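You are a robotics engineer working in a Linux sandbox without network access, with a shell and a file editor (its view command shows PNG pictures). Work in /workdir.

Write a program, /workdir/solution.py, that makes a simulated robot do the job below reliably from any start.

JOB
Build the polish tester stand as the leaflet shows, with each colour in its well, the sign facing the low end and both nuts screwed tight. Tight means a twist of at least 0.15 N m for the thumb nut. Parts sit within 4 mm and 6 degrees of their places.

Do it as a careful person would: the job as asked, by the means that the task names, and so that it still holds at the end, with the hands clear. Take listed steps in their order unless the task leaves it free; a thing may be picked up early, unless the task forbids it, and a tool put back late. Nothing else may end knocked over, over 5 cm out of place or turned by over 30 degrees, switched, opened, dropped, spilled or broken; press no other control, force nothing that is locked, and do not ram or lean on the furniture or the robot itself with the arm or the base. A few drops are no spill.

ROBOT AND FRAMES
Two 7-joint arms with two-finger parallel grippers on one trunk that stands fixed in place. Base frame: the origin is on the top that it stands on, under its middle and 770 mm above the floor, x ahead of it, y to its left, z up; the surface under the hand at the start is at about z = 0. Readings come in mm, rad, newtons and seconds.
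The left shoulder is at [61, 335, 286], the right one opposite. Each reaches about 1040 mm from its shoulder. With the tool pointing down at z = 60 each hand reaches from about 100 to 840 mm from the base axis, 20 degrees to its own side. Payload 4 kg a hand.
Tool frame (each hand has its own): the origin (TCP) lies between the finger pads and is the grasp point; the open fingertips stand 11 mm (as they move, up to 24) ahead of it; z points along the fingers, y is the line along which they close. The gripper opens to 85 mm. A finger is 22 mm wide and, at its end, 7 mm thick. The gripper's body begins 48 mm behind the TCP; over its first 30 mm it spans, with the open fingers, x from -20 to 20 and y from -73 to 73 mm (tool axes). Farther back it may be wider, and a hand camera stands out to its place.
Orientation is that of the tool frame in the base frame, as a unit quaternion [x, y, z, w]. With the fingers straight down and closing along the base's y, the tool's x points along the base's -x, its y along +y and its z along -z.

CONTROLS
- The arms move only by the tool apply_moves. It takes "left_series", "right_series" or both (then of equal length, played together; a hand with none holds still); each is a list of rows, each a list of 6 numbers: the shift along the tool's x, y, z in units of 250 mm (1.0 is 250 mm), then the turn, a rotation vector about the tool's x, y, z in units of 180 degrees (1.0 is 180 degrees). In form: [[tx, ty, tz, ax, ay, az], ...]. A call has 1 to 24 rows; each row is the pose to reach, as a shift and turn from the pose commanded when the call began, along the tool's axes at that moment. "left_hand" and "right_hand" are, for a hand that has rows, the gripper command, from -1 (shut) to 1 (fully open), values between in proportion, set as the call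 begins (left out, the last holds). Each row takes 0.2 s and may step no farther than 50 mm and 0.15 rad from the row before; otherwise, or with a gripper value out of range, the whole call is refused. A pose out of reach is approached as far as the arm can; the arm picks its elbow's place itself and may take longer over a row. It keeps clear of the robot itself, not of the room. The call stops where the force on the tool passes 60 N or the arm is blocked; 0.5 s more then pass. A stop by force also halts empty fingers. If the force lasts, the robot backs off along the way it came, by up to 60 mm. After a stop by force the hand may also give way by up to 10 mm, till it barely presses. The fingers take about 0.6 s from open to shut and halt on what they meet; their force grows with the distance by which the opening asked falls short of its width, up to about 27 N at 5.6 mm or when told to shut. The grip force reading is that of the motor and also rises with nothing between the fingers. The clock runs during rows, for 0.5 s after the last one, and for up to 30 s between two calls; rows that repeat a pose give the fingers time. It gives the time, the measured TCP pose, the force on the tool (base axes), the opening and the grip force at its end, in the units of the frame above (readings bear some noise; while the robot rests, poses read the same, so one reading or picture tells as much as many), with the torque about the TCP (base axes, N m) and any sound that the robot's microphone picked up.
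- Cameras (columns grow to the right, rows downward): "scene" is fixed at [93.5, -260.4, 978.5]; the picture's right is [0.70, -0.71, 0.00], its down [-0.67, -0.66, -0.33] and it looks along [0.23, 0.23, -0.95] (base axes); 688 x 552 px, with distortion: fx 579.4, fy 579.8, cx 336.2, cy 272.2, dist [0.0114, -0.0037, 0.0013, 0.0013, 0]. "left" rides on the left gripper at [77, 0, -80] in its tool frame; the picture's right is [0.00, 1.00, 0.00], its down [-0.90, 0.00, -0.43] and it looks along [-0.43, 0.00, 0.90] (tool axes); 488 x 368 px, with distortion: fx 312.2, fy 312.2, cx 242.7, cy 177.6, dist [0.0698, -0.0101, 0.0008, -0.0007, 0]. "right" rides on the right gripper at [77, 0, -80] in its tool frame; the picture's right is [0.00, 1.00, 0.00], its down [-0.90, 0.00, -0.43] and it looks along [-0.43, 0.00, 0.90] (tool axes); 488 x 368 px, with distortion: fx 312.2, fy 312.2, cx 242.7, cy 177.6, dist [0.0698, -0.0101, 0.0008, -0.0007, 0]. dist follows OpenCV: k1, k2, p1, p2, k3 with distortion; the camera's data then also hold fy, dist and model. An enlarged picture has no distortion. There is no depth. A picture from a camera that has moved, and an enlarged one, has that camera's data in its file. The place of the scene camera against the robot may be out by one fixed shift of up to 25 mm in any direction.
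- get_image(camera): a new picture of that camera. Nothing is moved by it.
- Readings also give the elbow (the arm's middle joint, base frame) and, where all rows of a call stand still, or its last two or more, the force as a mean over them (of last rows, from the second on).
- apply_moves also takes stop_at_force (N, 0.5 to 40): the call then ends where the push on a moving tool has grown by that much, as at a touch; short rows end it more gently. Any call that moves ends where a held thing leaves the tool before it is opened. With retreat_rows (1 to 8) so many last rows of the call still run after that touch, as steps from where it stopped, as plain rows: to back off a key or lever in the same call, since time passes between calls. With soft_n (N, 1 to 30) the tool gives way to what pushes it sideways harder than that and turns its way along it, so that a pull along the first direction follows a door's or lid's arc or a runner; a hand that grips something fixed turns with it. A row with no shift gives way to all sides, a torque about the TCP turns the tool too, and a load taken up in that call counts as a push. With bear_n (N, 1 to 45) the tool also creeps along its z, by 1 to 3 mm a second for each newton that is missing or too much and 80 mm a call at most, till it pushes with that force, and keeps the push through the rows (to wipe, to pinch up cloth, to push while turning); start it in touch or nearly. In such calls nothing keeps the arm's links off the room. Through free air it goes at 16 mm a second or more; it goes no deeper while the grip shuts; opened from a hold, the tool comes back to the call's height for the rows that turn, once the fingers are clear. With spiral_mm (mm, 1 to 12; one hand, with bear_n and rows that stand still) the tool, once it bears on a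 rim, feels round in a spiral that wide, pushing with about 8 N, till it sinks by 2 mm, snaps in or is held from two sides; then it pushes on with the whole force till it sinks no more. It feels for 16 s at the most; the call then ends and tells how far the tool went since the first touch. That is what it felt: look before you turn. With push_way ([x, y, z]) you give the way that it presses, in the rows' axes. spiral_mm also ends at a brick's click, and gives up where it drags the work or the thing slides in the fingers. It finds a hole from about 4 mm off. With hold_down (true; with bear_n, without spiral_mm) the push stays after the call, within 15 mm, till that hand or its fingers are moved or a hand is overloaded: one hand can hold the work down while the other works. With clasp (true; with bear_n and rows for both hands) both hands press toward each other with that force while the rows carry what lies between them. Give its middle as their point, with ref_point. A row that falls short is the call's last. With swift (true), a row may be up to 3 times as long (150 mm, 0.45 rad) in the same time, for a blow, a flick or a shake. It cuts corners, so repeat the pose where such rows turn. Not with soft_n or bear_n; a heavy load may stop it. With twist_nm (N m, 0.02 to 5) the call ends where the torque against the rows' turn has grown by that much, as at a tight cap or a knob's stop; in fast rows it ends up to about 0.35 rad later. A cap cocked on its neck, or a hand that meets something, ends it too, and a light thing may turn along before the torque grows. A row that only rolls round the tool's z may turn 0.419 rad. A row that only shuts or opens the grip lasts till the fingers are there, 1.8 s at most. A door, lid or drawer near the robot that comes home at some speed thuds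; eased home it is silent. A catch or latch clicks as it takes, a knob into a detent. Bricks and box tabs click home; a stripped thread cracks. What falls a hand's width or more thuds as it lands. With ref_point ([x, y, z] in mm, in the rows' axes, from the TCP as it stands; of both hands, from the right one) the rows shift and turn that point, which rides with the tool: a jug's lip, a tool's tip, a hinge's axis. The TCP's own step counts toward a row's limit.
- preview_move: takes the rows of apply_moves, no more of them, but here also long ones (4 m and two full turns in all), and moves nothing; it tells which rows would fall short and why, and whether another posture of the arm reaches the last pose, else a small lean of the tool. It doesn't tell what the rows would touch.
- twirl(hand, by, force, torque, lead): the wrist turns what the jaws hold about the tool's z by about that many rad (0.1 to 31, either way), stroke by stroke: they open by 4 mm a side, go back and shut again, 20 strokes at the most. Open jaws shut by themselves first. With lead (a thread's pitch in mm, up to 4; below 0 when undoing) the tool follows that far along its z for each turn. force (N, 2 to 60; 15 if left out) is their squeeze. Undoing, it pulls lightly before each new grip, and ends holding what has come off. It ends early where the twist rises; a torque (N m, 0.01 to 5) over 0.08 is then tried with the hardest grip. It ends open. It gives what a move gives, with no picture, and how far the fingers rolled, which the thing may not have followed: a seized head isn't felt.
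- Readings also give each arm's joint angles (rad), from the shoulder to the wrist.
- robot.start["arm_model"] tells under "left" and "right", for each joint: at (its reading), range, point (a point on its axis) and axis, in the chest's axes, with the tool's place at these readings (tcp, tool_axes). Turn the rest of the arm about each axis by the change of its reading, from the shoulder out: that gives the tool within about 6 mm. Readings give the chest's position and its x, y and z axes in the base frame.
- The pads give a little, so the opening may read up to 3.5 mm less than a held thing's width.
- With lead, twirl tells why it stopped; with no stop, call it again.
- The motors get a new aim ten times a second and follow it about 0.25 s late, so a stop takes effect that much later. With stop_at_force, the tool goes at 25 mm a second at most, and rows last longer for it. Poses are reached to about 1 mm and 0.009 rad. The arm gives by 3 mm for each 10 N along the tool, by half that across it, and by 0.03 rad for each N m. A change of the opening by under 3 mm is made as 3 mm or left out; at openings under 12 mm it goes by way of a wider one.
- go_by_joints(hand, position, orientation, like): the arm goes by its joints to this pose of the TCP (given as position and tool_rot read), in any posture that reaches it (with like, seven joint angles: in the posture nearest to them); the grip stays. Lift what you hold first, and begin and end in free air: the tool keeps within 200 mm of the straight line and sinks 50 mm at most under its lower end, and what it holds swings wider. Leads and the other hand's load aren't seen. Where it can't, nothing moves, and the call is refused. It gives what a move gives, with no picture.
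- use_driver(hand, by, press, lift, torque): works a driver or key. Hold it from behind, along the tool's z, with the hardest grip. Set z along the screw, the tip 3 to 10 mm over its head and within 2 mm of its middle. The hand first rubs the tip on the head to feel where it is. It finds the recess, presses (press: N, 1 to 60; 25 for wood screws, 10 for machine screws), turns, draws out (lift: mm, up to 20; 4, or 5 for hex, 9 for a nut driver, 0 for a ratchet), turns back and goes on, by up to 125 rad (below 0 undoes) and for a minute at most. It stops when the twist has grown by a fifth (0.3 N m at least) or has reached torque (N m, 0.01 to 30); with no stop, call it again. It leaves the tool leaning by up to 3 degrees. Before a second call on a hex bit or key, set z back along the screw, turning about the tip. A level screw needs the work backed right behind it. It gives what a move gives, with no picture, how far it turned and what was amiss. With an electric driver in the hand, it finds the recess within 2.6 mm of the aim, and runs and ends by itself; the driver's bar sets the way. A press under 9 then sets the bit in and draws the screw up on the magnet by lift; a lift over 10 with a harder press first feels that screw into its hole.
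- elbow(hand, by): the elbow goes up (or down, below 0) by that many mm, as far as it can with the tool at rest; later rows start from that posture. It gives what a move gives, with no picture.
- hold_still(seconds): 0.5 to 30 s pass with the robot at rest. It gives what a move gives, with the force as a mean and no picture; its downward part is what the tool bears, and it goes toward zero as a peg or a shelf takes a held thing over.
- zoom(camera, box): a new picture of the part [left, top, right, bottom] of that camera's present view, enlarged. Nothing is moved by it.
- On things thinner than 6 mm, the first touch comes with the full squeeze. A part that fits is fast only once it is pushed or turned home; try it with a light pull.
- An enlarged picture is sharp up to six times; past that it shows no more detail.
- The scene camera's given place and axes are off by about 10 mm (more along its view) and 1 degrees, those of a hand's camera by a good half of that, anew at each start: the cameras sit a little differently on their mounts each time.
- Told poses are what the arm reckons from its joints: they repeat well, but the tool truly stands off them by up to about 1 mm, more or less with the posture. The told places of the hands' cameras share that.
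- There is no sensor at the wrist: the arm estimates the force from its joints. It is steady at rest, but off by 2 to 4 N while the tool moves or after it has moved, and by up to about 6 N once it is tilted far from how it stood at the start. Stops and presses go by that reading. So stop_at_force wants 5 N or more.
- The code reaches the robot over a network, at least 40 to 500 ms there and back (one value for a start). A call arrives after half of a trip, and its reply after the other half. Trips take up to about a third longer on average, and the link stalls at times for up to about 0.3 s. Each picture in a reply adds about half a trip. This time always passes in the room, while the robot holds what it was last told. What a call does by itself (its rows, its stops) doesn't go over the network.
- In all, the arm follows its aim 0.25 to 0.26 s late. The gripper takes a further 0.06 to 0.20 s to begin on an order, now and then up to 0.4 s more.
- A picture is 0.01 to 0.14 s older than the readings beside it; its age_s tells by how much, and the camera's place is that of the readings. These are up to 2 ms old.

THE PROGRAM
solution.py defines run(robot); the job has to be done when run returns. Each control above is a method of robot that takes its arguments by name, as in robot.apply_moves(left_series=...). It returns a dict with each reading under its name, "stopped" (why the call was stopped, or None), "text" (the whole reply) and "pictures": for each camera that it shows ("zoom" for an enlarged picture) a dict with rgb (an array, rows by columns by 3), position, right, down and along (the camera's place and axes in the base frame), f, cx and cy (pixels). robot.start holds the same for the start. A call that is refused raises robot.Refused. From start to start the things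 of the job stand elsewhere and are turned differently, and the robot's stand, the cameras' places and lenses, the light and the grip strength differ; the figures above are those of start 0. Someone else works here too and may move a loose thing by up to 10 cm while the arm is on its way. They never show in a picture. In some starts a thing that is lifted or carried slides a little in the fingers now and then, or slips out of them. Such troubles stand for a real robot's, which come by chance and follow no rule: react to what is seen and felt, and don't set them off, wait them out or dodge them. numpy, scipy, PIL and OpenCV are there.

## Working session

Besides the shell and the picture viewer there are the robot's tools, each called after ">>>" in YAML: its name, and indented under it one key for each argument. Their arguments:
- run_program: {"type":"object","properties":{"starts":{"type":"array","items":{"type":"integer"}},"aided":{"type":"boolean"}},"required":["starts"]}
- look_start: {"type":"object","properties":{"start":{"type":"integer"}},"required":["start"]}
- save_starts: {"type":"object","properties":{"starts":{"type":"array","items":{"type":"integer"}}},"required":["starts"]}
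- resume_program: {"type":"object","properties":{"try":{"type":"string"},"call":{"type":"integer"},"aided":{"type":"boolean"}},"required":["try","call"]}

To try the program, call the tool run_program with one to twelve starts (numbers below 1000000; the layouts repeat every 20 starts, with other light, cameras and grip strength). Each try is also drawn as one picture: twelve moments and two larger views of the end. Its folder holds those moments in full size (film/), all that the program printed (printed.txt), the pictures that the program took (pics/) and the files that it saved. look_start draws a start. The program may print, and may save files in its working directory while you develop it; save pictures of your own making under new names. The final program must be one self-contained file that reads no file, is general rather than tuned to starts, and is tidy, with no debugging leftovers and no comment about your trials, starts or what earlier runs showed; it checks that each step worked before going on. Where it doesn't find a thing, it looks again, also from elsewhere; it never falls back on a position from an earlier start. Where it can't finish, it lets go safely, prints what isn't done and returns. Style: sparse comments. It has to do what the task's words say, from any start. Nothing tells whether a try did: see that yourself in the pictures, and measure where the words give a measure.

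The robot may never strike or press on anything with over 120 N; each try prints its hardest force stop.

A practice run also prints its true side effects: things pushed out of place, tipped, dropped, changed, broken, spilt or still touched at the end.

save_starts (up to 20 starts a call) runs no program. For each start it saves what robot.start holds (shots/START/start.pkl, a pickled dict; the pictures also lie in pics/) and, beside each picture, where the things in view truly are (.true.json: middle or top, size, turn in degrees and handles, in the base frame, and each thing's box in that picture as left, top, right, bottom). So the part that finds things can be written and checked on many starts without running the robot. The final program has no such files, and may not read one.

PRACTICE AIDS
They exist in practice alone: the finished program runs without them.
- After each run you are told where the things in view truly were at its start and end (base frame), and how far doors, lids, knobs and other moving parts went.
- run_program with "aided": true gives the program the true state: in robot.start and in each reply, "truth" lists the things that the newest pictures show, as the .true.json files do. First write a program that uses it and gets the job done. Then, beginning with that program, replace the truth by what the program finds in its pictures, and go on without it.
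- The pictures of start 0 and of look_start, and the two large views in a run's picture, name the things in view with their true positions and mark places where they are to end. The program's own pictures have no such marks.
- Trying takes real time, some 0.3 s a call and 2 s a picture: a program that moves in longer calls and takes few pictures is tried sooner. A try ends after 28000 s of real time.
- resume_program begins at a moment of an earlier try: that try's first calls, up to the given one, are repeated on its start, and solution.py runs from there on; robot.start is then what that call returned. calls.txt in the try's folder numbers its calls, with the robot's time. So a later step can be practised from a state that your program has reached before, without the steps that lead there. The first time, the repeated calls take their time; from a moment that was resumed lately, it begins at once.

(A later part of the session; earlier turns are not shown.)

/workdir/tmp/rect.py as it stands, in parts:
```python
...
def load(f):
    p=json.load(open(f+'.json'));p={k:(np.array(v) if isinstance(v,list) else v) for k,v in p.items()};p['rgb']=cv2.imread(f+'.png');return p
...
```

```bash
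cd /workdir && grep -n "===== nut" runs/022_start125/log.txt; awk -F'[][ ]' '$2>=420' runs/022_start125/log.txt | grep -E "stroke|twirl|SETBACK|checkpoint|=====|torque|rolled|refit|part vs" | cut -c1-210 | awk 'NR<=400' | sed -n '1,170p'
```

```text
353:[381 715s] ===== nut
467:[535 1085s] ===== nut
[420 809s] stroke None torque -0.16 -> -0.03 rolled 1.92 [ 0.6  1.9 -1. ] gap 25.6
[423 816s] stroke None torque -0.05 -> -0.05 rolled 1.91 [ 1.3  1.  -1.5] gap 25.9
[426 824s] stroke None torque -0.14 -> -0.06 rolled 1.92 [0.7 2.3 0.3] gap 24.8
[429 831s] stroke None torque -0.12 -> -0.11 rolled 1.91 [-1.4  2.8  0.3] gap 25.6
[432 839s] stroke None torque -0.08 -> -0.04 rolled 1.92 [ 0.7  1.3 -1. ] gap 25.6
[440 853s] stroke None torque 0.01 -> -0.10 rolled 1.92 [0.3 3.  0.1] gap 24.8
[443 860s] stroke None torque -0.18 -> -0.16 rolled 1.92 [ 1.4  1.2 -0.2] gap 25.9
[446 867s] stroke None torque -0.11 -> 0.06 rolled 1.92 [ 1.   0.8 -1.2] gap 25.6
[449 875s] stroke None torque -0.18 -> 0.02 rolled 1.92 [ 2.3  2.1 -0.2] gap 25.9
[452 882s] stroke None torque 0.00 -> -0.17 rolled 1.92 [ 0.6  1.4 -1.1] gap 25.6
[455 888s] stroke None torque -0.09 -> -0.10 rolled 1.91 [ 2.3  1.1 -1.1] gap 24.8
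[458 895s] stroke None torque -0.12 -> -0.17 rolled 1.91 [0.8 2.  0. ] gap 25.9
[466 909s] stroke None torque 0.04 -> -0.19 rolled 1.92 [-0.7  1.7  0.5] gap 25.6
[469 916s] stroke None torque -0.12 -> -0.07 rolled 1.92 [ 2.6  2.7 -0.1] gap 25.9
[472 923s] stroke None torque -0.06 -> -0.12 rolled 1.92 [ 1.5  2.1 -1.2] gap 25.6
[475 930s] stroke None torque -0.05 -> -0.13 rolled 1.91 [1.7 0.8 0.1] gap 24.8
[478 936s] stroke None torque 0.02 -> -0.02 rolled 1.92 [ 0.9  2.  -1.1] gap 25.9
[481 943s] stroke None torque -0.03 -> 0.09 rolled 1.91 [-0.7  0.8  0.1] gap 25.3
[484 949s] stroke stopped in row 2 (left hand): the torque grew by the amount asked; the commanded pose is now the measured one torque -0.18 -> 0.00 rolled 0.64 [ 1.2  0.4 -0.9] gap 25.3
[486 958s] twirl fingers rolled: 0.803 / strokes: 1
[494 971s] stroke None torque 0.23 -> -0.12 rolled 1.93 [ 0.4  1.  -0.2] gap 25.6
[497 977s] stroke stopped in row 3 (left hand): the torque grew by the amount asked; the commanded pose is now the measured one torque -0.20 -> -0.06 rolled 0.67 [ 0.4  1.1 -0.8] gap 25.3
[499 987s] twirl fingers rolled: 0.803 / strokes: 1
[502 992s] stroke stopped in row 2 (left hand): the torque grew by the amount asked; the commanded pose is now the measured one torque -0.21 -> -0.19 rolled 0.40 [ 1.2  1.  -1.2] gap 25.6
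[504 1002s] twirl fingers rolled: 0.803 / strokes: 1
[507 1009s] stroke None torque 0.03 -> -0.04 rolled 1.92 [-0.6  0.7  0.3] gap 25.6
[510 1016s] stroke stopped in row 3 (left hand): the torque grew by the amount asked; the commanded pose is now the measured one torque -0.12 -> -0.05 rolled 0.81 [ 1.7  2.1 -0.4] gap 25.6
[512 1026s] twirl fingers rolled: 0.803 / strokes: 1
[515 1032s] stroke stopped in row 2 (left hand): the torque grew by the amount asked; the commanded pose is now the measured one torque -0.12 -> -0.12 rolled 0.66 [ 2.7  1.8 -1. ] gap 25.3
[517 1041s] twirl fingers rolled: 0.803 / strokes: 1
[520 1047s] stroke stopped in row 2 (left hand): the torque grew by the amount asked; the commanded pose is now the measured one torque -0.16 -> -0.25 rolled 0.54 [ 1.   2.2 -0.4] gap 25.6
[522 1056s] twirl fingers rolled: 0.803 / strokes: 1
[530 1069s] stroke stopped in row 2 (left hand): the torque grew by the amount asked; the commanded pose is now the measured one torque -0.03 -> -0.21 rolled 0.63 [ 0.9  2.1 -0.9] gap 25.3
[532 1084s] the twist at the wrist rose to the torque asked for [[340.6, 186.3, 201.5], 39.2, [-0.1, 0.1, 0.6], [-0.05, -0.08, -0.07]] 0.501 []
[532 1084s] twirl fingers rolled: 0.175 / strokes: 2 / stopped: the twist at the wrist rose to the torque asked for
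[535 1085s] refit nut 0.79 (0.2 0.4 -1.0 | -0.0 0.3 -0.0) ['0.87', '0.86'] ['0.79', None]
[535 1085s] checkpoint 13
[535 1085s] ===== nut
[550 1117s]    part vs seat (-0.5 1.0 46.5 | -0.0 -0.0 -0.0)
[554 1123s]    part vs seat (-0.6 0.0 4.8 | -0.1 0.5 -0.0)
[559 1131s] refit nut 0.75 (0.2 0.4 5.1 | 0.0 0.8 0.0) ['0.88', '0.72'] ['0.58', None]
[563 1138s] stroke None torque -0.07 -> -0.04 rolled 1.91 [1.  1.6 0.9] gap 25.9
[566 1145s] stroke None torque -0.06 -> 0.05 rolled 1.92 [ 1.5  2.6 -1.3] gap 25.6
[569 1152s] stroke stopped in row 3 (left hand): the torque grew by the amount asked; the commanded pose is now the measured one torque -0.23 -> -0.03 rolled 0.86 [ 0.5  0.  -2.5] gap 25.3
[571 1160s] twirl fingers rolled: 0.803 / strokes: 1
[574 1168s] stroke None torque -0.21 -> -0.05 rolled 1.93 [ 0.2  1.2 -1.1] gap 25.3
[577 1176s] stroke None torque 0.01 -> -0.15 rolled 1.92 [-1.1  2.5 -0.2] gap 25.6
[580 1183s] stroke None torque 0.02 -> -0.09 rolled 1.93 [-0.3  1.1 -1. ] gap 25.6
[583 1189s] stroke None torque -0.13 -> -0.16 rolled 1.92 [1.3 1.2 0. ] gap 25.9
[591 1202s] stroke None torque 0.06 -> -0.12 rolled 1.92 [ 0.4  1.2 -1. ] gap 25.6
[594 1210s] stroke None torque -0.10 -> -0.15 rolled 1.92 [ 2.4  0.3 -0.9] gap 25.9
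[597 1217s] stroke None torque 0.02 -> -0.05 rolled 1.92 [-0.8  2.5 -0.7] gap 25.3
[600 1225s] stroke None torque -0.09 -> -0.13 rolled 1.92 [ 0.1  1.2 -1.4] gap 25.6
[603 1233s] stroke None torque -0.12 -> -0.16 rolled 1.92 [-0.7  1.1 -1.6] gap 25.6
[606 1239s] stroke None torque -0.15 -> -0.06 rolled 1.92 [ 0.2  0.9 -0.7] gap 25.3
[609 1247s] stroke None torque -0.11 -> -0.12 rolled 1.91 [-0.6  3.4  0.2] gap 25.9
[617 1261s] stroke None torque -0.07 -> 0.03 rolled 1.91 [-0.8  2.4 -0.5] gap 25.6
[620 1268s] stroke None torque -0.09 -> -0.10 rolled 1.92 [ 0.7  2.2 -1.4] gap 25.9
[623 1275s] stroke None torque -0.10 -> -0.10 rolled 1.92 [ 0.9  1.2 -0.7] gap 25.9
[626 1282s] stroke None torque -0.05 -> -0.11 rolled 1.92 [ 0.5  2.8 -2.1] gap 25.3
[629 1290s] stroke None torque 0.08 -> -0.04 rolled 1.92 [ 0.4  2.2 -2.9] gap 25.9
[632 1298s] stroke None torque -0.13 -> -0.01 rolled 1.91 [-1.2  2.2  0.6] gap 25.6
[635 1304s] stroke stopped in row 3 (left hand): the torque grew by the amount asked; the commanded pose is now the measured one torque -0.13 -> -0.19 rolled 0.76 [0.8 0.8 0.6] gap 25.3
[637 1313s] twirl fingers rolled: 0.803 / strokes: 1
[645 1326s] stroke None torque 0.11 -> -0.03 rolled 1.92 [ 0.7  1.8 -1. ] gap 25.6
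[648 1333s] stroke stopped in row 4 (left hand): the torque grew by the amount asked; the commanded pose is now the measured one torque -0.13 -> -0.06 rolled 1.00 [ 0.3  1.2 -0.5] gap 25.3
[650 1342s] twirl fingers rolled: 0.803 / strokes: 1
[653 1346s] stroke stopped in row 2 (left hand): the torque grew by the amount asked; the commanded pose is now the measured one torque -0.12 -> -0.24 rolled 0.17 [1.8 2.4 0.4] gap 25.9
[655 1355s] twirl fingers rolled: 0.803 / strokes: 1
[658 1361s] stroke None torque 0.02 -> 0.02 rolled 1.91 [ 1.1  1.8 -0.1] gap 25.6
[661 1367s] stroke stopped in row 2 (left hand): the torque grew by the amount asked; the commanded pose is now the measured one torque -0.11 -> -0.15 rolled 0.13 [ 0.1  1.3 -0.8] gap 25.6
[663 1376s] twirl fingers rolled: 0.803 / strokes: 1
[666 1383s] stroke None torque -0.08 -> 0.02 rolled 1.91 [ 0.9 -1.7  0.2] gap 25.6
[669 1388s] stroke stopped in row 2 (left hand): the torque grew by the amount asked; the commanded pose is now the measured one torque -0.10 -> -0.18 rolled 0.15 [1.2 2.  0.4] gap 25.6
[671 1398s] twirl fingers rolled: 0.803 / strokes: 1
[681 1415s] stroke None torque 0.04 -> 0.00 rolled 1.92 [ 1.3 -0.6  0. ] gap 25.6
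[684 1421s] stroke stopped in row 2 (left hand): the torque grew by the amount asked; the commanded pose is now the measured one torque -0.18 -> -0.18 rolled 0.36 [ 1.1  0.5 -0.5] gap 25.6
[686 1438s] twirl fingers rolled: 0.803 / strokes: 2
[689 1443s] stroke stopped in row 2 (left hand): the torque grew by the amount asked; the commanded pose is now the measured one torque -0.12 -> -0.27 rolled 0.35 [0.4 1.5 0.4] gap 25.6
[691 1460s] twirl fingers rolled: 0.803 / strokes: 2
[694 1465s] stroke stopped in row 2 (left hand): the torque grew by the amount asked; the commanded pose is now the measured one torque -0.15 -> -0.11 rolled 0.13 [0.2 1.3 1.3] gap 25.6
[696 1482s] twirl fingers rolled: 0.803 / strokes: 2
[699 1487s] stroke stopped in row 2 (left hand): the torque grew by the amount asked; the commanded pose is now the measured one torque -0.19 -> -0.16 rolled 0.10 [-1.   0.3 -1.2] gap 25.6
[701 1504s] twirl fingers rolled: 0.803 / strokes: 2
[704 1510s] stroke stopped in row 4 (left hand): the torque grew by the amount asked; the commanded pose is now the measured one torque -0.07 -> -0.10 rolled 1.05 [0.2 0.2 0.2] gap 25.3
[706 1527s] twirl fingers rolled: 0.803 / strokes: 2
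[709 1533s] stroke None torque -0.05 -> 0.11 rolled 1.92 [ 3.2  1.  -1.6] gap 25.6
[717 1545s] stroke stopped in row 2 (left hand): the torque grew by the amount asked; the commanded pose is now the measured one torque 0.08 -> 0.09 rolled 0.23 [-0.5  0.7  0.6] gap 25.9
[719 1562s] twirl fingers rolled: 0.803 / strokes: 2
[722 1570s] stroke None torque 0.01 -> 0.04 rolled 1.92 [ 1.9  2.  -0.4] gap 25.6
[725 1576s] stroke stopped in row 2 (left hand): the torque grew by the amount asked; the commanded pose is now the measured one torque -0.03 -> -0.11 rolled 0.30 [ 0.2  1.4 -0.3] gap 25.9
[727 1593s] twirl fingers rolled: 0.803 / strokes: 2
[730 1600s] stroke None torque 0.05 -> 0.14 rolled 1.92 [ 1.9  1.3 -0.8] gap 25.6
[733 1607s] stroke None torque 0.00 -> 0.09 rolled 1.92 [ 2.6  1.7 -0.5] gap 25.6
[736 1615s] stroke None torque -0.02 -> 0.12 rolled 1.91 [ 3.3  0.6 -0.4] gap 25.9
[739 1621s] stroke stopped in row 2 (left hand): the torque grew by the amount asked; the commanded pose is now the measured one torque -0.09 -> -0.15 rolled 0.38 [ 0.5  1.7 -0.5] gap 25.6
[741 1638s] twirl fingers rolled: 0.803 / strokes: 2
[742 1640s] SETBACK <run_path>.Setback: it doesn't get tight
[752 1656s] stroke None torque 0.04 -> 0.00 rolled 1.92 [-0.7  0.8 -0.3] gap 25.9
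[755 1664s] stroke None torque 0.03 -> 0.09 rolled 1.92 [ 2.8  1.  -0.5] gap 25.9
[758 1670s] stroke stopped in row 2 (left hand): the torque grew by the amount asked; the commanded pose is now the measured one torque -0.08 -> -0.10 rolled 0.25 [-0.6  0.7 -0.2] gap 25.6
[760 1678s] twirl fingers rolled: 0.803 / strokes: 1
[763 1684s] stroke stopped in row 4 (left hand): the torque grew by the amount asked; the commanded pose is now the measured one torque 0.01 -> -0.03 rolled 1.13 [2.2 1.  0. ] gap 25.3
[765 1693s] twirl fingers rolled: 0.803 / strokes: 1
[768 1700s] stroke None torque 0.00 -> 0.19 rolled 1.92 [ 2.1  1.1 -1.7] gap 25.9
[771 1706s] stroke stopped in row 2 (left hand): the torque grew by the amount asked; the commanded pose is now the measured one torque -0.16 -> -0.15 rolled 0.17 [-0.5  2.9  0.7] gap 25.6
[773 1714s] twirl fingers rolled: 0.803 / strokes: 1
[776 1722s] stroke None torque 0.13 -> 0.05 rolled 1.91 [ 2.5  1.3 -2.5] gap 25.9
[786 1737s] stroke stopped in row 2 (left hand): the torque grew by the amount asked; the commanded pose is now the measured one torque -0.02 -> 0.18 rolled 0.20 [-1.   2.1  1.4] gap 25.6
[788 1746s] twirl fingers rolled: 0.803 / strokes: 1
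[791 1751s] stroke stopped in row 2 (left hand): the torque grew by the amount asked; the commanded pose is now the measured one torque -0.06 -> -0.13 rolled 0.32 [ 1.   1.5 -0.4] gap 25.9
[793 1760s] twirl fingers rolled: 0.803 / strokes: 1
[796 1767s] stroke None torque -0.01 -> 0.13 rolled 1.92 [ 2.1  0.  -0.4] gap 25.9
[799 1775s] stroke None torque -0.01 -> -0.02 rolled 1.92 [ 3.4  0.  -1.6] gap 25.9
[802 1781s] stroke stopped in row 2 (left hand): the torque grew by the amount asked; the commanded pose is now the measured one torque -0.08 -> -0.09 rolled 0.23 [-0.3  0.7  0. ] gap 25.6
[804 1789s] twirl fingers rolled: 0.803 / strokes: 1
[807 1796s] stroke None torque 0.01 -> 0.00 rolled 1.91 [ 2.8  0.6 -1.8] gap 25.9
[810 1804s] stroke stopped in row 5 (left hand): the torque grew by the amount asked; the commanded pose is now the measured one torque 0.04 -> -0.14 rolled 1.81 [ 2.3 -0.8 -0.8] gap 25.6
[812 1814s] twirl fingers rolled: 0.803 / strokes: 1
[822 1831s] stroke None torque 0.21 -> 0.08 rolled 1.91 [-0.1  0.4 -2. ] gap 25.9
[825 1836s] stroke stopped in row 2 (left hand): the torque grew by the amount asked; the commanded pose is now the measured one torque -0.02 -> -0.01 rolled 0.32 [-0.2  2.7 -1.2] gap 25.9
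[827 1845s] twirl fingers rolled: 0.803 / strokes: 1
[830 1850s] stroke stopped in row 2 (left hand): the torque grew by the amount asked; the commanded pose is now the measured one torque -0.07 -> -0.03 rolled 0.22 [-0.3  2.3  0.1] gap 25.6
[832 1859s] twirl fingers rolled: 0.803 / strokes: 1
[835 1865s] stroke stopped in row 3 (left hand): the torque grew by the amount asked; the commanded pose is now the measured one torque 0.00 -> -0.22 rolled 1.03 [-0.1  1.3 -0.5] gap 25.6
[837 1874s] twirl fingers rolled: 0.803 / strokes: 1
[840 1881s] stroke stopped in row 5 (left hand): the torque grew by the amount asked; the commanded pose is now the measured one torque 0.01 -> -0.13 rolled 1.79 [ 1.6 -0.7 -0.7] gap 25.6
[842 1891s] twirl fingers rolled: 0.803 / strokes: 1
[845 1896s] stroke stopped in row 2 (left hand): the torque grew by the amount asked; the commanded pose is now the measured one torque -0.06 -> -0.07 rolled 0.21 [-0.1  1.9  0.2] gap 25.6
[847 1904s] twirl fingers rolled: 0.803 / strokes: 1
[850 1911s] stroke None torque 0.02 -> 0.16 rolled 1.91 [ 2.3  1.3 -0.7] gap 25.9
[860 1927s] stroke stopped in row 3 (left hand): the torque grew by the amount asked; the commanded pose is now the measured one torque 0.04 -> -0.20 rolled 0.44 [-0.5  1.6  0.3] gap 25.6
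[862 1936s] twirl fingers rolled: 0.803 / strokes: 1
[865 1941s] stroke stopped in row 4 (left hand): the torque grew by the amount asked; the commanded pose is now the measured one torque -0.05 -> 0.02 rolled 1.13 [ 0.5  0.4 -0.4] gap 25.3
[867 1951s] twirl fingers rolled: 0.803 / strokes: 1
[870 1956s] stroke stopped in row 2 (left hand): the torque grew by the amount asked; the commanded pose is now the measured one torque -0.07 -> -0.07 rolled 0.28 [ 0.2  1.4 -0.9] gap 25.6
[872 1964s] twirl fingers rolled: 0.803 / strokes: 1
[875 1971s] stroke None torque 0.04 -> 0.19 rolled 1.91 [ 0.4  2.2 -0.9] gap 25.9
[878 1979s] stroke None torque 0.01 -> -0.02 rolled 1.92 [ 1.9  1.3 -1.4] gap 25.9
[881 1985s] stroke stopped in row 2 (left hand): the torque grew by the amount asked; the commanded pose is now the measured one torque -0.15 -> -0.12 rolled 0.23 [-0.1  2.4 -0.6] gap 25.6
[883 1994s] twirl fingers rolled: 0.803 / strokes: 1
[886 1999s] stroke stopped in row 2 (left hand): the torque grew by the amount asked; the commanded pose is now the measured one torque 0.01 -> -0.10 rolled 0.24 [0.9 2.4 0.4] gap 25.6
[888 2008s] twirl fingers rolled: 0.803 / strokes: 1
[898 2023s] stroke stopped in row 2 (left hand): the torque grew by the amount asked; the commanded pose is now the measured one torque 0.05 -> -0.02 rolled 0.31 [ 0.4  0.9 -1.1] gap 25.6
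[900 2040s] twirl fingers rolled: 0.803 / strokes: 2
[903 2045s] stroke stopped in row 3 (left hand): the torque grew by the amount asked; the commanded pose is now the measured one torque -0.01 -> -0.15 rolled 0.51 [ 0.2  1.5 -0.4] gap 25.6
[905 2062s] twirl fingers rolled: 0.803 / strokes: 2
[908 2070s] stroke stopped in row 5 (left hand): the torque grew by the amount asked; the commanded pose is now the measured one torque -0.01 -> -0.08 rolled 1.84 [-0.6  0.4 -1.3] gap 25.6
[910 2088s] twirl fingers rolled: 0.803 / strokes: 2
[913 2093s] stroke stopped in row 3 (left hand): the torque grew by the amount asked; the commanded pose is now the measured one torque -0.06 -> -0.15 rolled 0.50 [-1.1  1.2 -0.8] gap 25.6
[915 2111s] twirl fingers rolled: 0.803 / strokes: 2
[918 2116s] stroke stopped in row 2 (left hand): the torque grew by the amount asked; the commanded pose is now the measured one torque -0.10 -> -0.05 rolled 0.24 [-0.2  2.5 -0.5] gap 25.6
[920 2134s] twirl fingers rolled: 0.803 / strokes: 2
[923 2139s] stroke None torque 0.14 -> 0.09 rolled 1.91 [ 0.   2.4 -1.8] gap 25.9
[926 2146s] stroke stopped in row 5 (left hand): the torque grew by the amount asked; the commanded pose is now the measured one torque -0.08 -> -0.06 rolled 1.26 [-0.5 -0.5 -2.2] gap 25.6
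[928 2164s] twirl fingers rolled: 0.803 / strokes: 2
[938 2183s] stroke None torque 0.11 -> 0.10 rolled 1.91 [ 0.8 -0.9  0.1] gap 25.9
[941 2189s] stroke stopped in row 2 (left hand): the torque grew by the amount asked; the commanded pose is now the measured one torque -0.04 -> -0.05 rolled 0.31 [-0.3  0.5 -1.7] gap 25.6
[943 2206s] twirl fingers rolled: 0.803 / strokes: 2
[946 2211s] stroke stopped in row 2 (left hand): the torque grew by the amount asked; the commanded pose is now the measured one torque 0.05 -> 0.02 rolled 0.26 [ 0.3  0.7 -1.4] gap 25.6
[948 2228s] twirl fingers rolled: 0.803 / strokes: 2
[951 2235s] stroke None torque 0.01 -> 0.03 rolled 1.91 [ 0.9 -0.4 -1.6] gap 25.9
[954 2240s] stroke stopped in row 2 (left hand): the torque grew by the amount asked; the commanded pose is now the measured one torque -0.11 -> -0.11 rolled 0.24 [-0.6  1.5 -1.8] gap 25.6
[956 2258s] twirl fingers rolled: 0.803 / strokes: 2
[959 2263s] stroke stopped in row 2 (left hand): the torque grew by the amount asked; the commanded pose is now the measured one torque -0.04 -> -0.11 rolled 0.27 [ 0.   1.4 -0.2] gap 25.6
[961 2280s] twirl fingers rolled: 0.803 / strokes: 2
[964 2284s] stroke stopped in row 2 (left hand): the torque grew by the amount asked; the commanded pose is now the measured one torque -0.08 -> -0.18 rolled 0.37 [ 0.5 -0.5 -0.8] gap 25.6
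[966 2293s] twirl fingers rolled: 0.803 / strokes: 1
[967 2296s] SETBACK <run_path>.Setback: it doesn't get tight
[979 2316s] stroke None torque 0.19 -> 0.09 rolled 1.92 [0.6 0.8 1. ] gap 25.9
```

```bash
cd /workdir && awk -F'[][ ]' '$2>=960' runs/022_start125/log.txt | grep -vE "line_up|grip|stand 0" | cut -c1-210 | tail -60; for s in 120 125 129 131 134 136 139; do echo $s; grep -E "twirl|checkpoint 1[34]" runs/022_start$s/log.txt | awk '/checkpoint/{print "  twirls", n, last; n=0; next}{n++; last=$0}' | cut -c1-160; done
```

```text
[1085 2576s] twirl fingers rolled: 0.803 / strokes: 1
[1088 2581s] stroke stopped in row 2 (left hand): the torque grew by the amount asked; the commanded pose is now the measured one torque -0.09 -> 0.04 rolled 0.28 [-0.3  1.9 -1.2] gap 25.6
[1090 2590s] None [[406.9, 47.8, 203.2], 38.4, [-0.6, 1.5, -1.7], [-0.22, 0.13, 0.02]] 0.621 []
[1090 2590s] twirl fingers rolled: 0.803 / strokes: 1
[1093 2595s] stroke stopped in row 2 (left hand): the torque grew by the amount asked; the commanded pose is now the measured one torque 0.01 -> -0.06 rolled 0.35 [-0.8 -0.3 -0.7] gap 25.6
[1095 2604s] None [[405.8, 48.1, 203.5], 38.4, [0.2, -0.4, -0.8], [-0.04, 0.09, 0.05]] 0.707 []
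[1095 2604s] twirl fingers rolled: 0.803 / strokes: 1
[1098 2608s] stroke stopped in row 2 (left hand): the torque grew by the amount asked; the commanded pose is now the measured one torque -0.12 -> -0.18 rolled 0.30 [-0.3  1.2  0.3] gap 25.6
[1100 2617s] None [[406.8, 47.8, 203.5], 38.4, [0.3, 2.3, -0.1], [-0.4, 0.17, 0.01]] 0.764 []
[1100 2617s] twirl fingers rolled: 0.803 / strokes: 1
[1103 2622s] stroke stopped in row 2 (left hand): the torque grew by the amount asked; the commanded pose is now the measured one torque -0.14 -> -0.08 rolled 0.30 [-0.3  0.4  0.2] gap 25.6
[1105 2631s] None [[406.4, 47.7, 204.1], 38.4, [-0.4, -0.4, -1.5], [-0.16, 0.13, -0.03]] 0.791 []
[1105 2631s] twirl fingers rolled: 0.803 / strokes: 1
[1108 2637s] stroke None torque 0.06 -> 0.06 rolled 1.91 [ 3.1  0.3 -1. ] gap 25.6
[1111 2644s] stroke None torque 0.06 -> 0.14 rolled 1.91 [ 2.4  1.9 -0.4] gap 25.6
[1114 2653s] go_by_joints 
[1119 2659s] feel False to go 0.4 F [-0.3  0.8  0.2]  q3 -0.01
[1121 2662s] stroke stopped in row 2 (left hand): the torque grew by the amount asked; the commanded pose is now the measured one torque 0.03 -> 0.05 rolled 0.29 [ 0.4  0.2 -0.2] gap 25.6
[1123 2671s] None [[406.7, 47.2, 203.3], 38.4, [-1.9, 1.5, -1.4], [-0.27, -0.14, -0.01]] 0.466 []
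[1123 2671s] twirl fingers rolled: 0.803 / strokes: 1
[1126 2676s] stroke stopped in row 3 (left hand): the torque grew by the amount asked; the commanded pose is now the measured one torque 0.01 -> -0.14 rolled 0.70 [ 1.  -0.2 -1. ] gap 25.9
[1128 2685s] None [[406.0, 47.4, 203.5], 38.4, [0.0, 0.9, -1.0], [-0.24, 0.12, -0.17]] 0.606 []
[1128 2685s] twirl fingers rolled: 0.803 / strokes: 1
[1131 2690s] stroke stopped in row 3 (left hand): the torque grew by the amount asked; the commanded pose is now the measured one torque 0.01 -> -0.01 rolled 0.42 [ 0.7  0.3 -0.3] gap 25.9
[1133 2707s] None [[406.8, 47.5, 202.6], 38.4, [-0.4, -0.2, -0.5], [0.1, -0.04, -0.08]] 0.689 []
[1133 2707s] twirl fingers rolled: 0.803 / strokes: 2
[1136 2712s] stroke stopped in row 2 (left hand): the torque grew by the amount asked; the commanded pose is now the measured one torque -0.20 -> -0.14 rolled 0.26 [ 0.7  0.9 -1.6] gap 25.3
[1138 2721s] None [[405.9, 46.7, 203.4], 38.4, [-0.4, -0.3, -1.8], [-0.18, 0.0, -0.07]] 0.73 []
[1138 2721s] twirl fingers rolled: 0.803 / strokes: 1
[1141 2728s] stroke None torque 0.10 -> 0.09 rolled 1.91 [2.2 0.6 0. ] gap 25.6
[1144 2733s] stroke stopped in row 2 (left hand): the torque grew by the amount asked; the commanded pose is now the measured one torque -0.13 -> -0.08 rolled 0.36 [ 0.3  1.9 -1.3] gap 25.6
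[1146 2742s] None [[406.1, 46.8, 203.7], 38.4, [0.1, 2.2, -1.0], [-0.58, 0.25, -0.12]] 0.777 []
[1146 2742s] twirl fingers rolled: 0.803 / strokes: 1
[1149 2749s] stroke None torque 0.03 -> 0.19 rolled 1.92 [2.4 1.  0. ] gap 25.6
[1152 2758s] go_by_joints 
[1157 2764s] feel False to go 1.0 F [0.2 1.3 1.7]  q3 -0.01
[1159 2766s] stroke stopped in row 2 (left hand): the torque grew by the amount asked; the commanded pose is now the measured one torque 0.02 -> -0.09 rolled 0.31 [0.3 1.2 1.7] gap 25.6
[1161 2775s] None [[405.7, 47.2, 203.6], 38.4, [1.1, 2.0, -0.1], [-0.45, 0.4, 0.09]] 0.456 []
[1161 2775s] twirl fingers rolled: 0.803 / strokes: 1
[1164 2782s] stroke None torque 0.04 -> 0.14 rolled 1.92 [ 1.1  1.3 -0.3] gap 25.6
[1167 2789s] stroke stopped in row 5 (left hand): the torque grew by the amount asked; the commanded pose is now the measured one torque -0.09 -> -0.13 rolled 1.22 [ 0.6 -0.4  0. ] gap 25.3
[1169 2803s] the twist at the wrist rose to the torque asked for [[406.0, 46.9, 203.3], 38.4, [0.1, -0.4, 0.2], [-0.03, 0.04, 0.04]] -0.049 []
[1169 2803s] twirl fingers rolled: 0.035 / strokes: 2 / stopped: the twist at the wrist rose to the torque asked for
[1172 2804s] refit nut 0.86 (0.7 0.6 -1.1 | 0.1 0.4 -0.0) ['0.90', '0.95'] ['0.65', '0.77']
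[1172 2804s] checkpoint 14
[1172 2804s] ===== inspect
[1178 2819s] go_by_joints 
[1178 2819s] park right [ 458.8 -149.3  293. ] ()
[1182 2827s] refit nut 0.68 (-0.8 0.6 -1.1 | 0.1 -0.1 -0.0) ['0.53', '0.76', '0.80', '0.77'] ['0.57', '0.67', '0.27', '0.71']
[1182 2827s] refit nut 0.74 (1.0 0.4 -1.1 | -0.1 -0.2 -0.0) ['0.74', '0.83', '0.79', '0.76'] ['0.88', None, '0.48', '0.38']
[1182 2827s] refit sign 0.70 (1.1 0.5 0.7 | 0.4 0.0 0.4) ['0.71', '0.75', '0.77', '0.68'] ['0.74', '0.98', '0.93', '0.65']
[1182 2827s] refit purple tester 0.79 (0.1 0.2 0.1 | 0.4 0.7 0.0) ['0.90', '0.81', '0.80', '0.77'] ['0.64', None, '0.70', None]
[1182 2827s] refit blue tester 0.76 (0.8 0.0 0.0 | 0.4 0.4 -0.0) ['0.84', '0.00', '0.78', '0.75'] ['0.49', None, '0.44', None]
[1182 2827s] refit green tester 0.74 (-0.3 -0.7 0.2 | -0.2 0.6 0.0) ['0.85', '0.00', '0.76', '0.72'] ['0.45', None, '0.55', '0.76']
[1182 2827s] refit yellow tester 0.77 (-0.1 0.5 0.3 | 0.2 -0.3 0.0) ['0.75', '0.86', '0.86', '0.72'] ['0.28', None, '0.49', None]
[1182 2827s] refit orange tester 0.78 (-0.9 0.3 0.4 | 0.3 0.0 0.0) ['0.81', '0.82', '0.83', '0.77'] ['0.21', None, '0.36', None]
[1182 2827s] refit red tester 0.80 (-0.3 1.2 0.2 | 0.3 -0.9 0.0) ['0.79', '0.84', '0.85', '0.83'] ['0.51', None, '0.58', '0.56']
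[1182 2827s] refit tray 0.75 (0.7 -0.2 0.3 | 0.1 -0.1 0.1) ['0.90', '0.68', '0.74', '0.76'] ['0.97', None, '0.96', '0.98']
[1182 2827s] refit tray 0.82 (-0.5 -0.3 0.3 | -0.5 -0.2 0.2) ['0.90', '0.84', '0.83', '0.85'] ['0.71', None, None, None]
[1184 2836s] END real 4748 s
120
  twirls 12 [553 1229s] twirl fingers rolled: 0.471 / strokes: 2 / stopped: the twist at the wrist rose to the torque asked for
  twirls 9 [816 1899s] twirl fingers rolled: 0.349 / strokes: 2 / stopped: the twist at the wrist rose to the torque asked for
125
  twirls 7 [532 1084s] twirl fingers rolled: 0.175 / strokes: 2 / stopped: the twist at the wrist rose to the torque asked for
  twirls 65 [1169 2803s] twirl fingers rolled: 0.035 / strokes: 2 / stopped: the twist at the wrist rose to the torque asked for
129
  twirls 2 [485 953s] twirl fingers rolled: 0.017 / strokes: 2 / stopped: the twist at the wrist rose to the torque asked for
  twirls 3 [615 1248s] twirl fingers rolled: 0.035 / strokes: 2 / stopped: the twist at the wrist rose to the torque asked for
131
  twirls 2 [451 760s] twirl fingers rolled: 0.035 / strokes: 2 / stopped: the twist at the wrist rose to the torque asked for
  twirls 3 [576 1012s] twirl fingers rolled: 0.017 / strokes: 2 / stopped: the twist at the wrist rose to the torque asked for
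134
  twirls 9 [511 1024s] twirl fingers rolled: 0.349 / strokes: 2 / stopped: the twist at the wrist rose to the torque asked for
  twirls 11 [691 1495s] twirl fingers rolled: 0.349 / strokes: 2 / stopped: the twist at the wrist rose to the torque asked for
136
  twirls 2 [429 861s] twirl fingers rolled: 0.349 / strokes: 2 / stopped: the twist at the wrist rose to the torque asked for
  twirls 1 [680 1458s] twirl fingers rolled: 0.035 / strokes: 2 / stopped: the twist at the wrist rose to the torque asked for
139
  twirls 1 [479 1032s] twirl fingers rolled: 0.035 / strokes: 2 / stopped: the twist at the wrist rose to the torque asked for
  twirls 2 [607 1329s] twirl fingers rolled: 0.0 / strokes: 2 / stopped: the twist at the wrist rose to the torque asked for
```

```bash
cd /workdir && cat tmp/t71.py; python3 - <<'EOF'
import pickle
f=open('/workdir/runs/022_start125/rec.pkl','rb');pickle.load(f)
while True:
    try:n,name,k,r=pickle.load(f)
    except EOFError:break
    if n in (532,686,696,760,1000) and name=='twirl':print(n,k,r['text'],'\n')
EOF
```

```text
import glob,re
for f in sorted(glob.glob('runs/01[4-9]*/log.txt')+glob.glob('runs/02*/log.txt')):
    out=[];on=False;n=0
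    for l in open(f):
        if '===== nut' in l or 'checkpoint' in l or 'END' in l:
            if out:print(f[5:-8],' '.join(out))
            out=[];n=0
        m=re.search(r'stroke (None|stopped in row \d+).* torque (\S+) -> (\S+) rolled (\S+)',l)
        if m:
            if m[1]=='None':
                n+=1
                if n>=18 or abs(float(m[3]))>.25:out.append('(%d:%s>%s)'%(n,m[2],m[3]))
            else:out.append('STOP%d(%s>%s r%s)'%(n,m[2],m[3],m[4]))
        m=re.search(r'twirl fingers rolled: (\S+)',l)
        if m:out.append('TW%s%s'%(m[1],'!' if 'asked' in l else ''))
        m=re.search(r'\] stand \S+ \((\S+) (\S+) \S+ \| \S+ \S+ (\S+)\)',l)
        if m and n:out.append('[%s]'%m[3])
532 {'hand': 'left', 'by': 0.8, 'force': 25, 'torque': 0.2} t: 1083.8
left_position: [340.6, 186.3, 201.5]
left_tool_rot: [0.911, -0.412, 0.001, -0.001]
left_ft_force: [-0.1, 0.1, 0.6]
left_mean force: [-0.07, 0.18, 0.63]
left_torque: [-0.05, -0.08, -0.07]
left_finger_gap: 39.2
left_grasp_force: 0.0
left_joint angles: [0.941, 0.159, 0.539, 2.082, -0.099, 0.922, 0.501]
left_elbow: [106.2, 277.9, 701.0]
right_position: [333.3, -257.8, 327.9]
right_tool_rot: [-0.703, 0.703, 0.077, 0.078]
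right_ft_force: [1.2, 0.7, -0.4]
right_mean force: [1.19, 0.69, -0.67]
right_torque: [-0.04, 0.21, 0.07]
right_finger_gap: 85.1
right_grasp_force: 0.0
right_joint angles: [0.461, -0.096, 0.405, 1.901, -0.187, 1.318, -1.583]
right_elbow: [29.2, -352.1, 705.2]
chest position: [-0.2, 0.0, 285.7]
chest axes: [[1.0, 0.0, 0.0], [0.0, 1.0, 0.0], [0.0, 0.0, 1.0]]
fingers rolled: 0.175
strokes: 2
stopped: the twist at the wrist rose to the torque asked for 

686 {'hand': 'left', 'by': 0.8, 'force': 25, 'torque': 0.2} t: 1438.3
left_position: [409.2, 54.3, 202.7]
left_tool_rot: [0.888, -0.459, 0.0, -0.004]
left_ft_force: [0.1, 0.3, 0.7]
left_mean force: [0.07, 0.27, 0.72]
left_torque: [-0.03, 0.05, -0.01]
left_finger_gap: 39.7
left_grasp_force: 0.0
left_joint angles: [0.675, 0.424, 0.009, 1.67, 0.005, 1.049, 0.283]
left_elbow: [198.1, 226.2, 669.1]
right_position: [136.7, -101.4, 276.5]
right_tool_rot: [-0.38, 0.918, 0.041, 0.102]
right_ft_force: [1.0, 0.0, 0.2]
right_mean force: [1.18, 0.16, 0.24]
right_torque: [0.15, 0.06, -0.01]
right_finger_gap: 85.1
right_grasp_force: 0.0
right_joint angles: [1.635, -0.274, 0.164, 2.208, 0.215, 1.042, 2.36]
right_elbow: [73.2, -442.0, 691.1]
chest position: [-0.2, 0.0, 285.7]
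chest axes: [[1.0, 0.0, 0.0], [0.0, 1.0, 0.0], [0.0, 0.0, 1.0]]
fingers rolled: 0.803
strokes: 2 

696 {'hand': 'left', 'by': 0.8, 'force': 25, 'torque': 0.2} t: 1482.4
left_position: [410.6, 53.2, 203.3]
left_tool_rot: [0.876, -0.482, 0.0, -0.002]
left_ft_force: [-0.3, 0.4, -0.1]
left_mean force: [-0.31, 0.39, -0.12]
left_torque: [-0.12, 0.09, -0.05]
left_finger_gap: 39.7
left_grasp_force: 0.1
left_joint angles: [0.712, 0.424, 0.063, 1.667, -0.026, 1.051, 0.363]
left_elbow: [195.0, 221.1, 669.1]
right_position: [136.7, -101.4, 276.5]
right_tool_rot: [-0.38, 0.918, 0.041, 0.102]
right_ft_force: [1.2, 0.2, -0.1]
right_mean force: [1.24, 0.03, -0.15]
right_torque: [0.15, 0.08, -0.02]
right_finger_gap: 85.1
right_grasp_force: 0.1
right_joint angles: [1.635, -0.274, 0.164, 2.208, 0.215, 1.042, 2.36]
right_elbow: [73.2, -442.0, 691.1]
chest position: [-0.2, 0.0, 285.7]
chest axes: [[1.0, 0.0, 0.0], [0.0, 1.0, 0.0], [0.0, 0.0, 1.0]]
fingers rolled: 0.803
strokes: 2 

760 {'hand': 'left', 'by': 0.8, 'force': 25, 'torque': 0.3} t: 1678.2
left_position: [409.2, 51.8, 203.4]
left_tool_rot: [0.789, -0.615, 0.0, -0.002]
left_ft_force: [-1.0, 0.7, -1.2]
left_mean force: [-0.81, 0.47, -1.3]
left_torque: [-0.14, 0.02, -0.06]
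left_finger_gap: 38.7
left_grasp_force: 0.0
left_joint angles: [0.775, 0.424, 0.147, 1.672, -0.065, 1.051, 0.714]
left_elbow: [188.0, 212.1, 669.1]
right_position: [136.7, -101.4, 276.5]
right_tool_rot: [-0.38, 0.918, 0.041, 0.102]
right_ft_force: [1.2, 0.9, 0.2]
right_mean force: [1.13, 0.79, 0.36]
right_torque: [0.02, 0.1, -0.05]
right_finger_gap: 85.1
right_grasp_force: 0.1
right_joint angles: [1.635, -0.274, 0.164, 2.208, 0.215, 1.042, 2.36]
right_elbow: [73.2, -442.0, 691.1]
chest position: [-0.2, 0.0, 285.7]
chest axes: [[1.0, 0.0, 0.0], [0.0, 1.0, 0.0], [0.0, 0.0, 1.0]]
fingers rolled: 0.803
strokes: 1 

1000 {'hand': 'left', 'by': 0.8, 'force': 25, 'torque': 0.3} t: 2372.8
left_position: [407.9, 49.1, 203.2]
left_tool_rot: [0.782, -0.623, -0.001, -0.001]
left_ft_force: [0.3, -0.4, -1.1]
left_mean force: [0.33, -0.57, -1.32]
left_torque: [-0.12, 0.19, 0.01]
left_finger_gap: 38.4
left_grasp_force: 0.1
left_joint angles: [0.67, 0.429, -0.012, 1.662, 0.009, 1.054, 0.661]
left_elbow: [199.9, 225.9, 669.0]
right_position: [136.7, -101.4, 276.5]
right_tool_rot: [-0.38, 0.918, 0.041, 0.102]
right_ft_force: [1.9, 2.4, 0.6]
right_mean force: [1.79, 2.27, 0.43]
right_torque: [-0.22, 0.35, -0.16]
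right_finger_gap: 85.1
right_grasp_force: 0.1
right_joint angles: [1.634, -0.274, 0.162, 2.208, 0.213, 1.042, 2.36]
right_elbow: [73.2, -442.0, 691.1]
chest position: [-0.2, 0.0, 285.7]
chest axes: [[1.0, 0.0, 0.0], [0.0, 1.0, 0.0], [0.0, 0.0, 1.0]]
fingers rolled: 0.803
strokes: 1 
```

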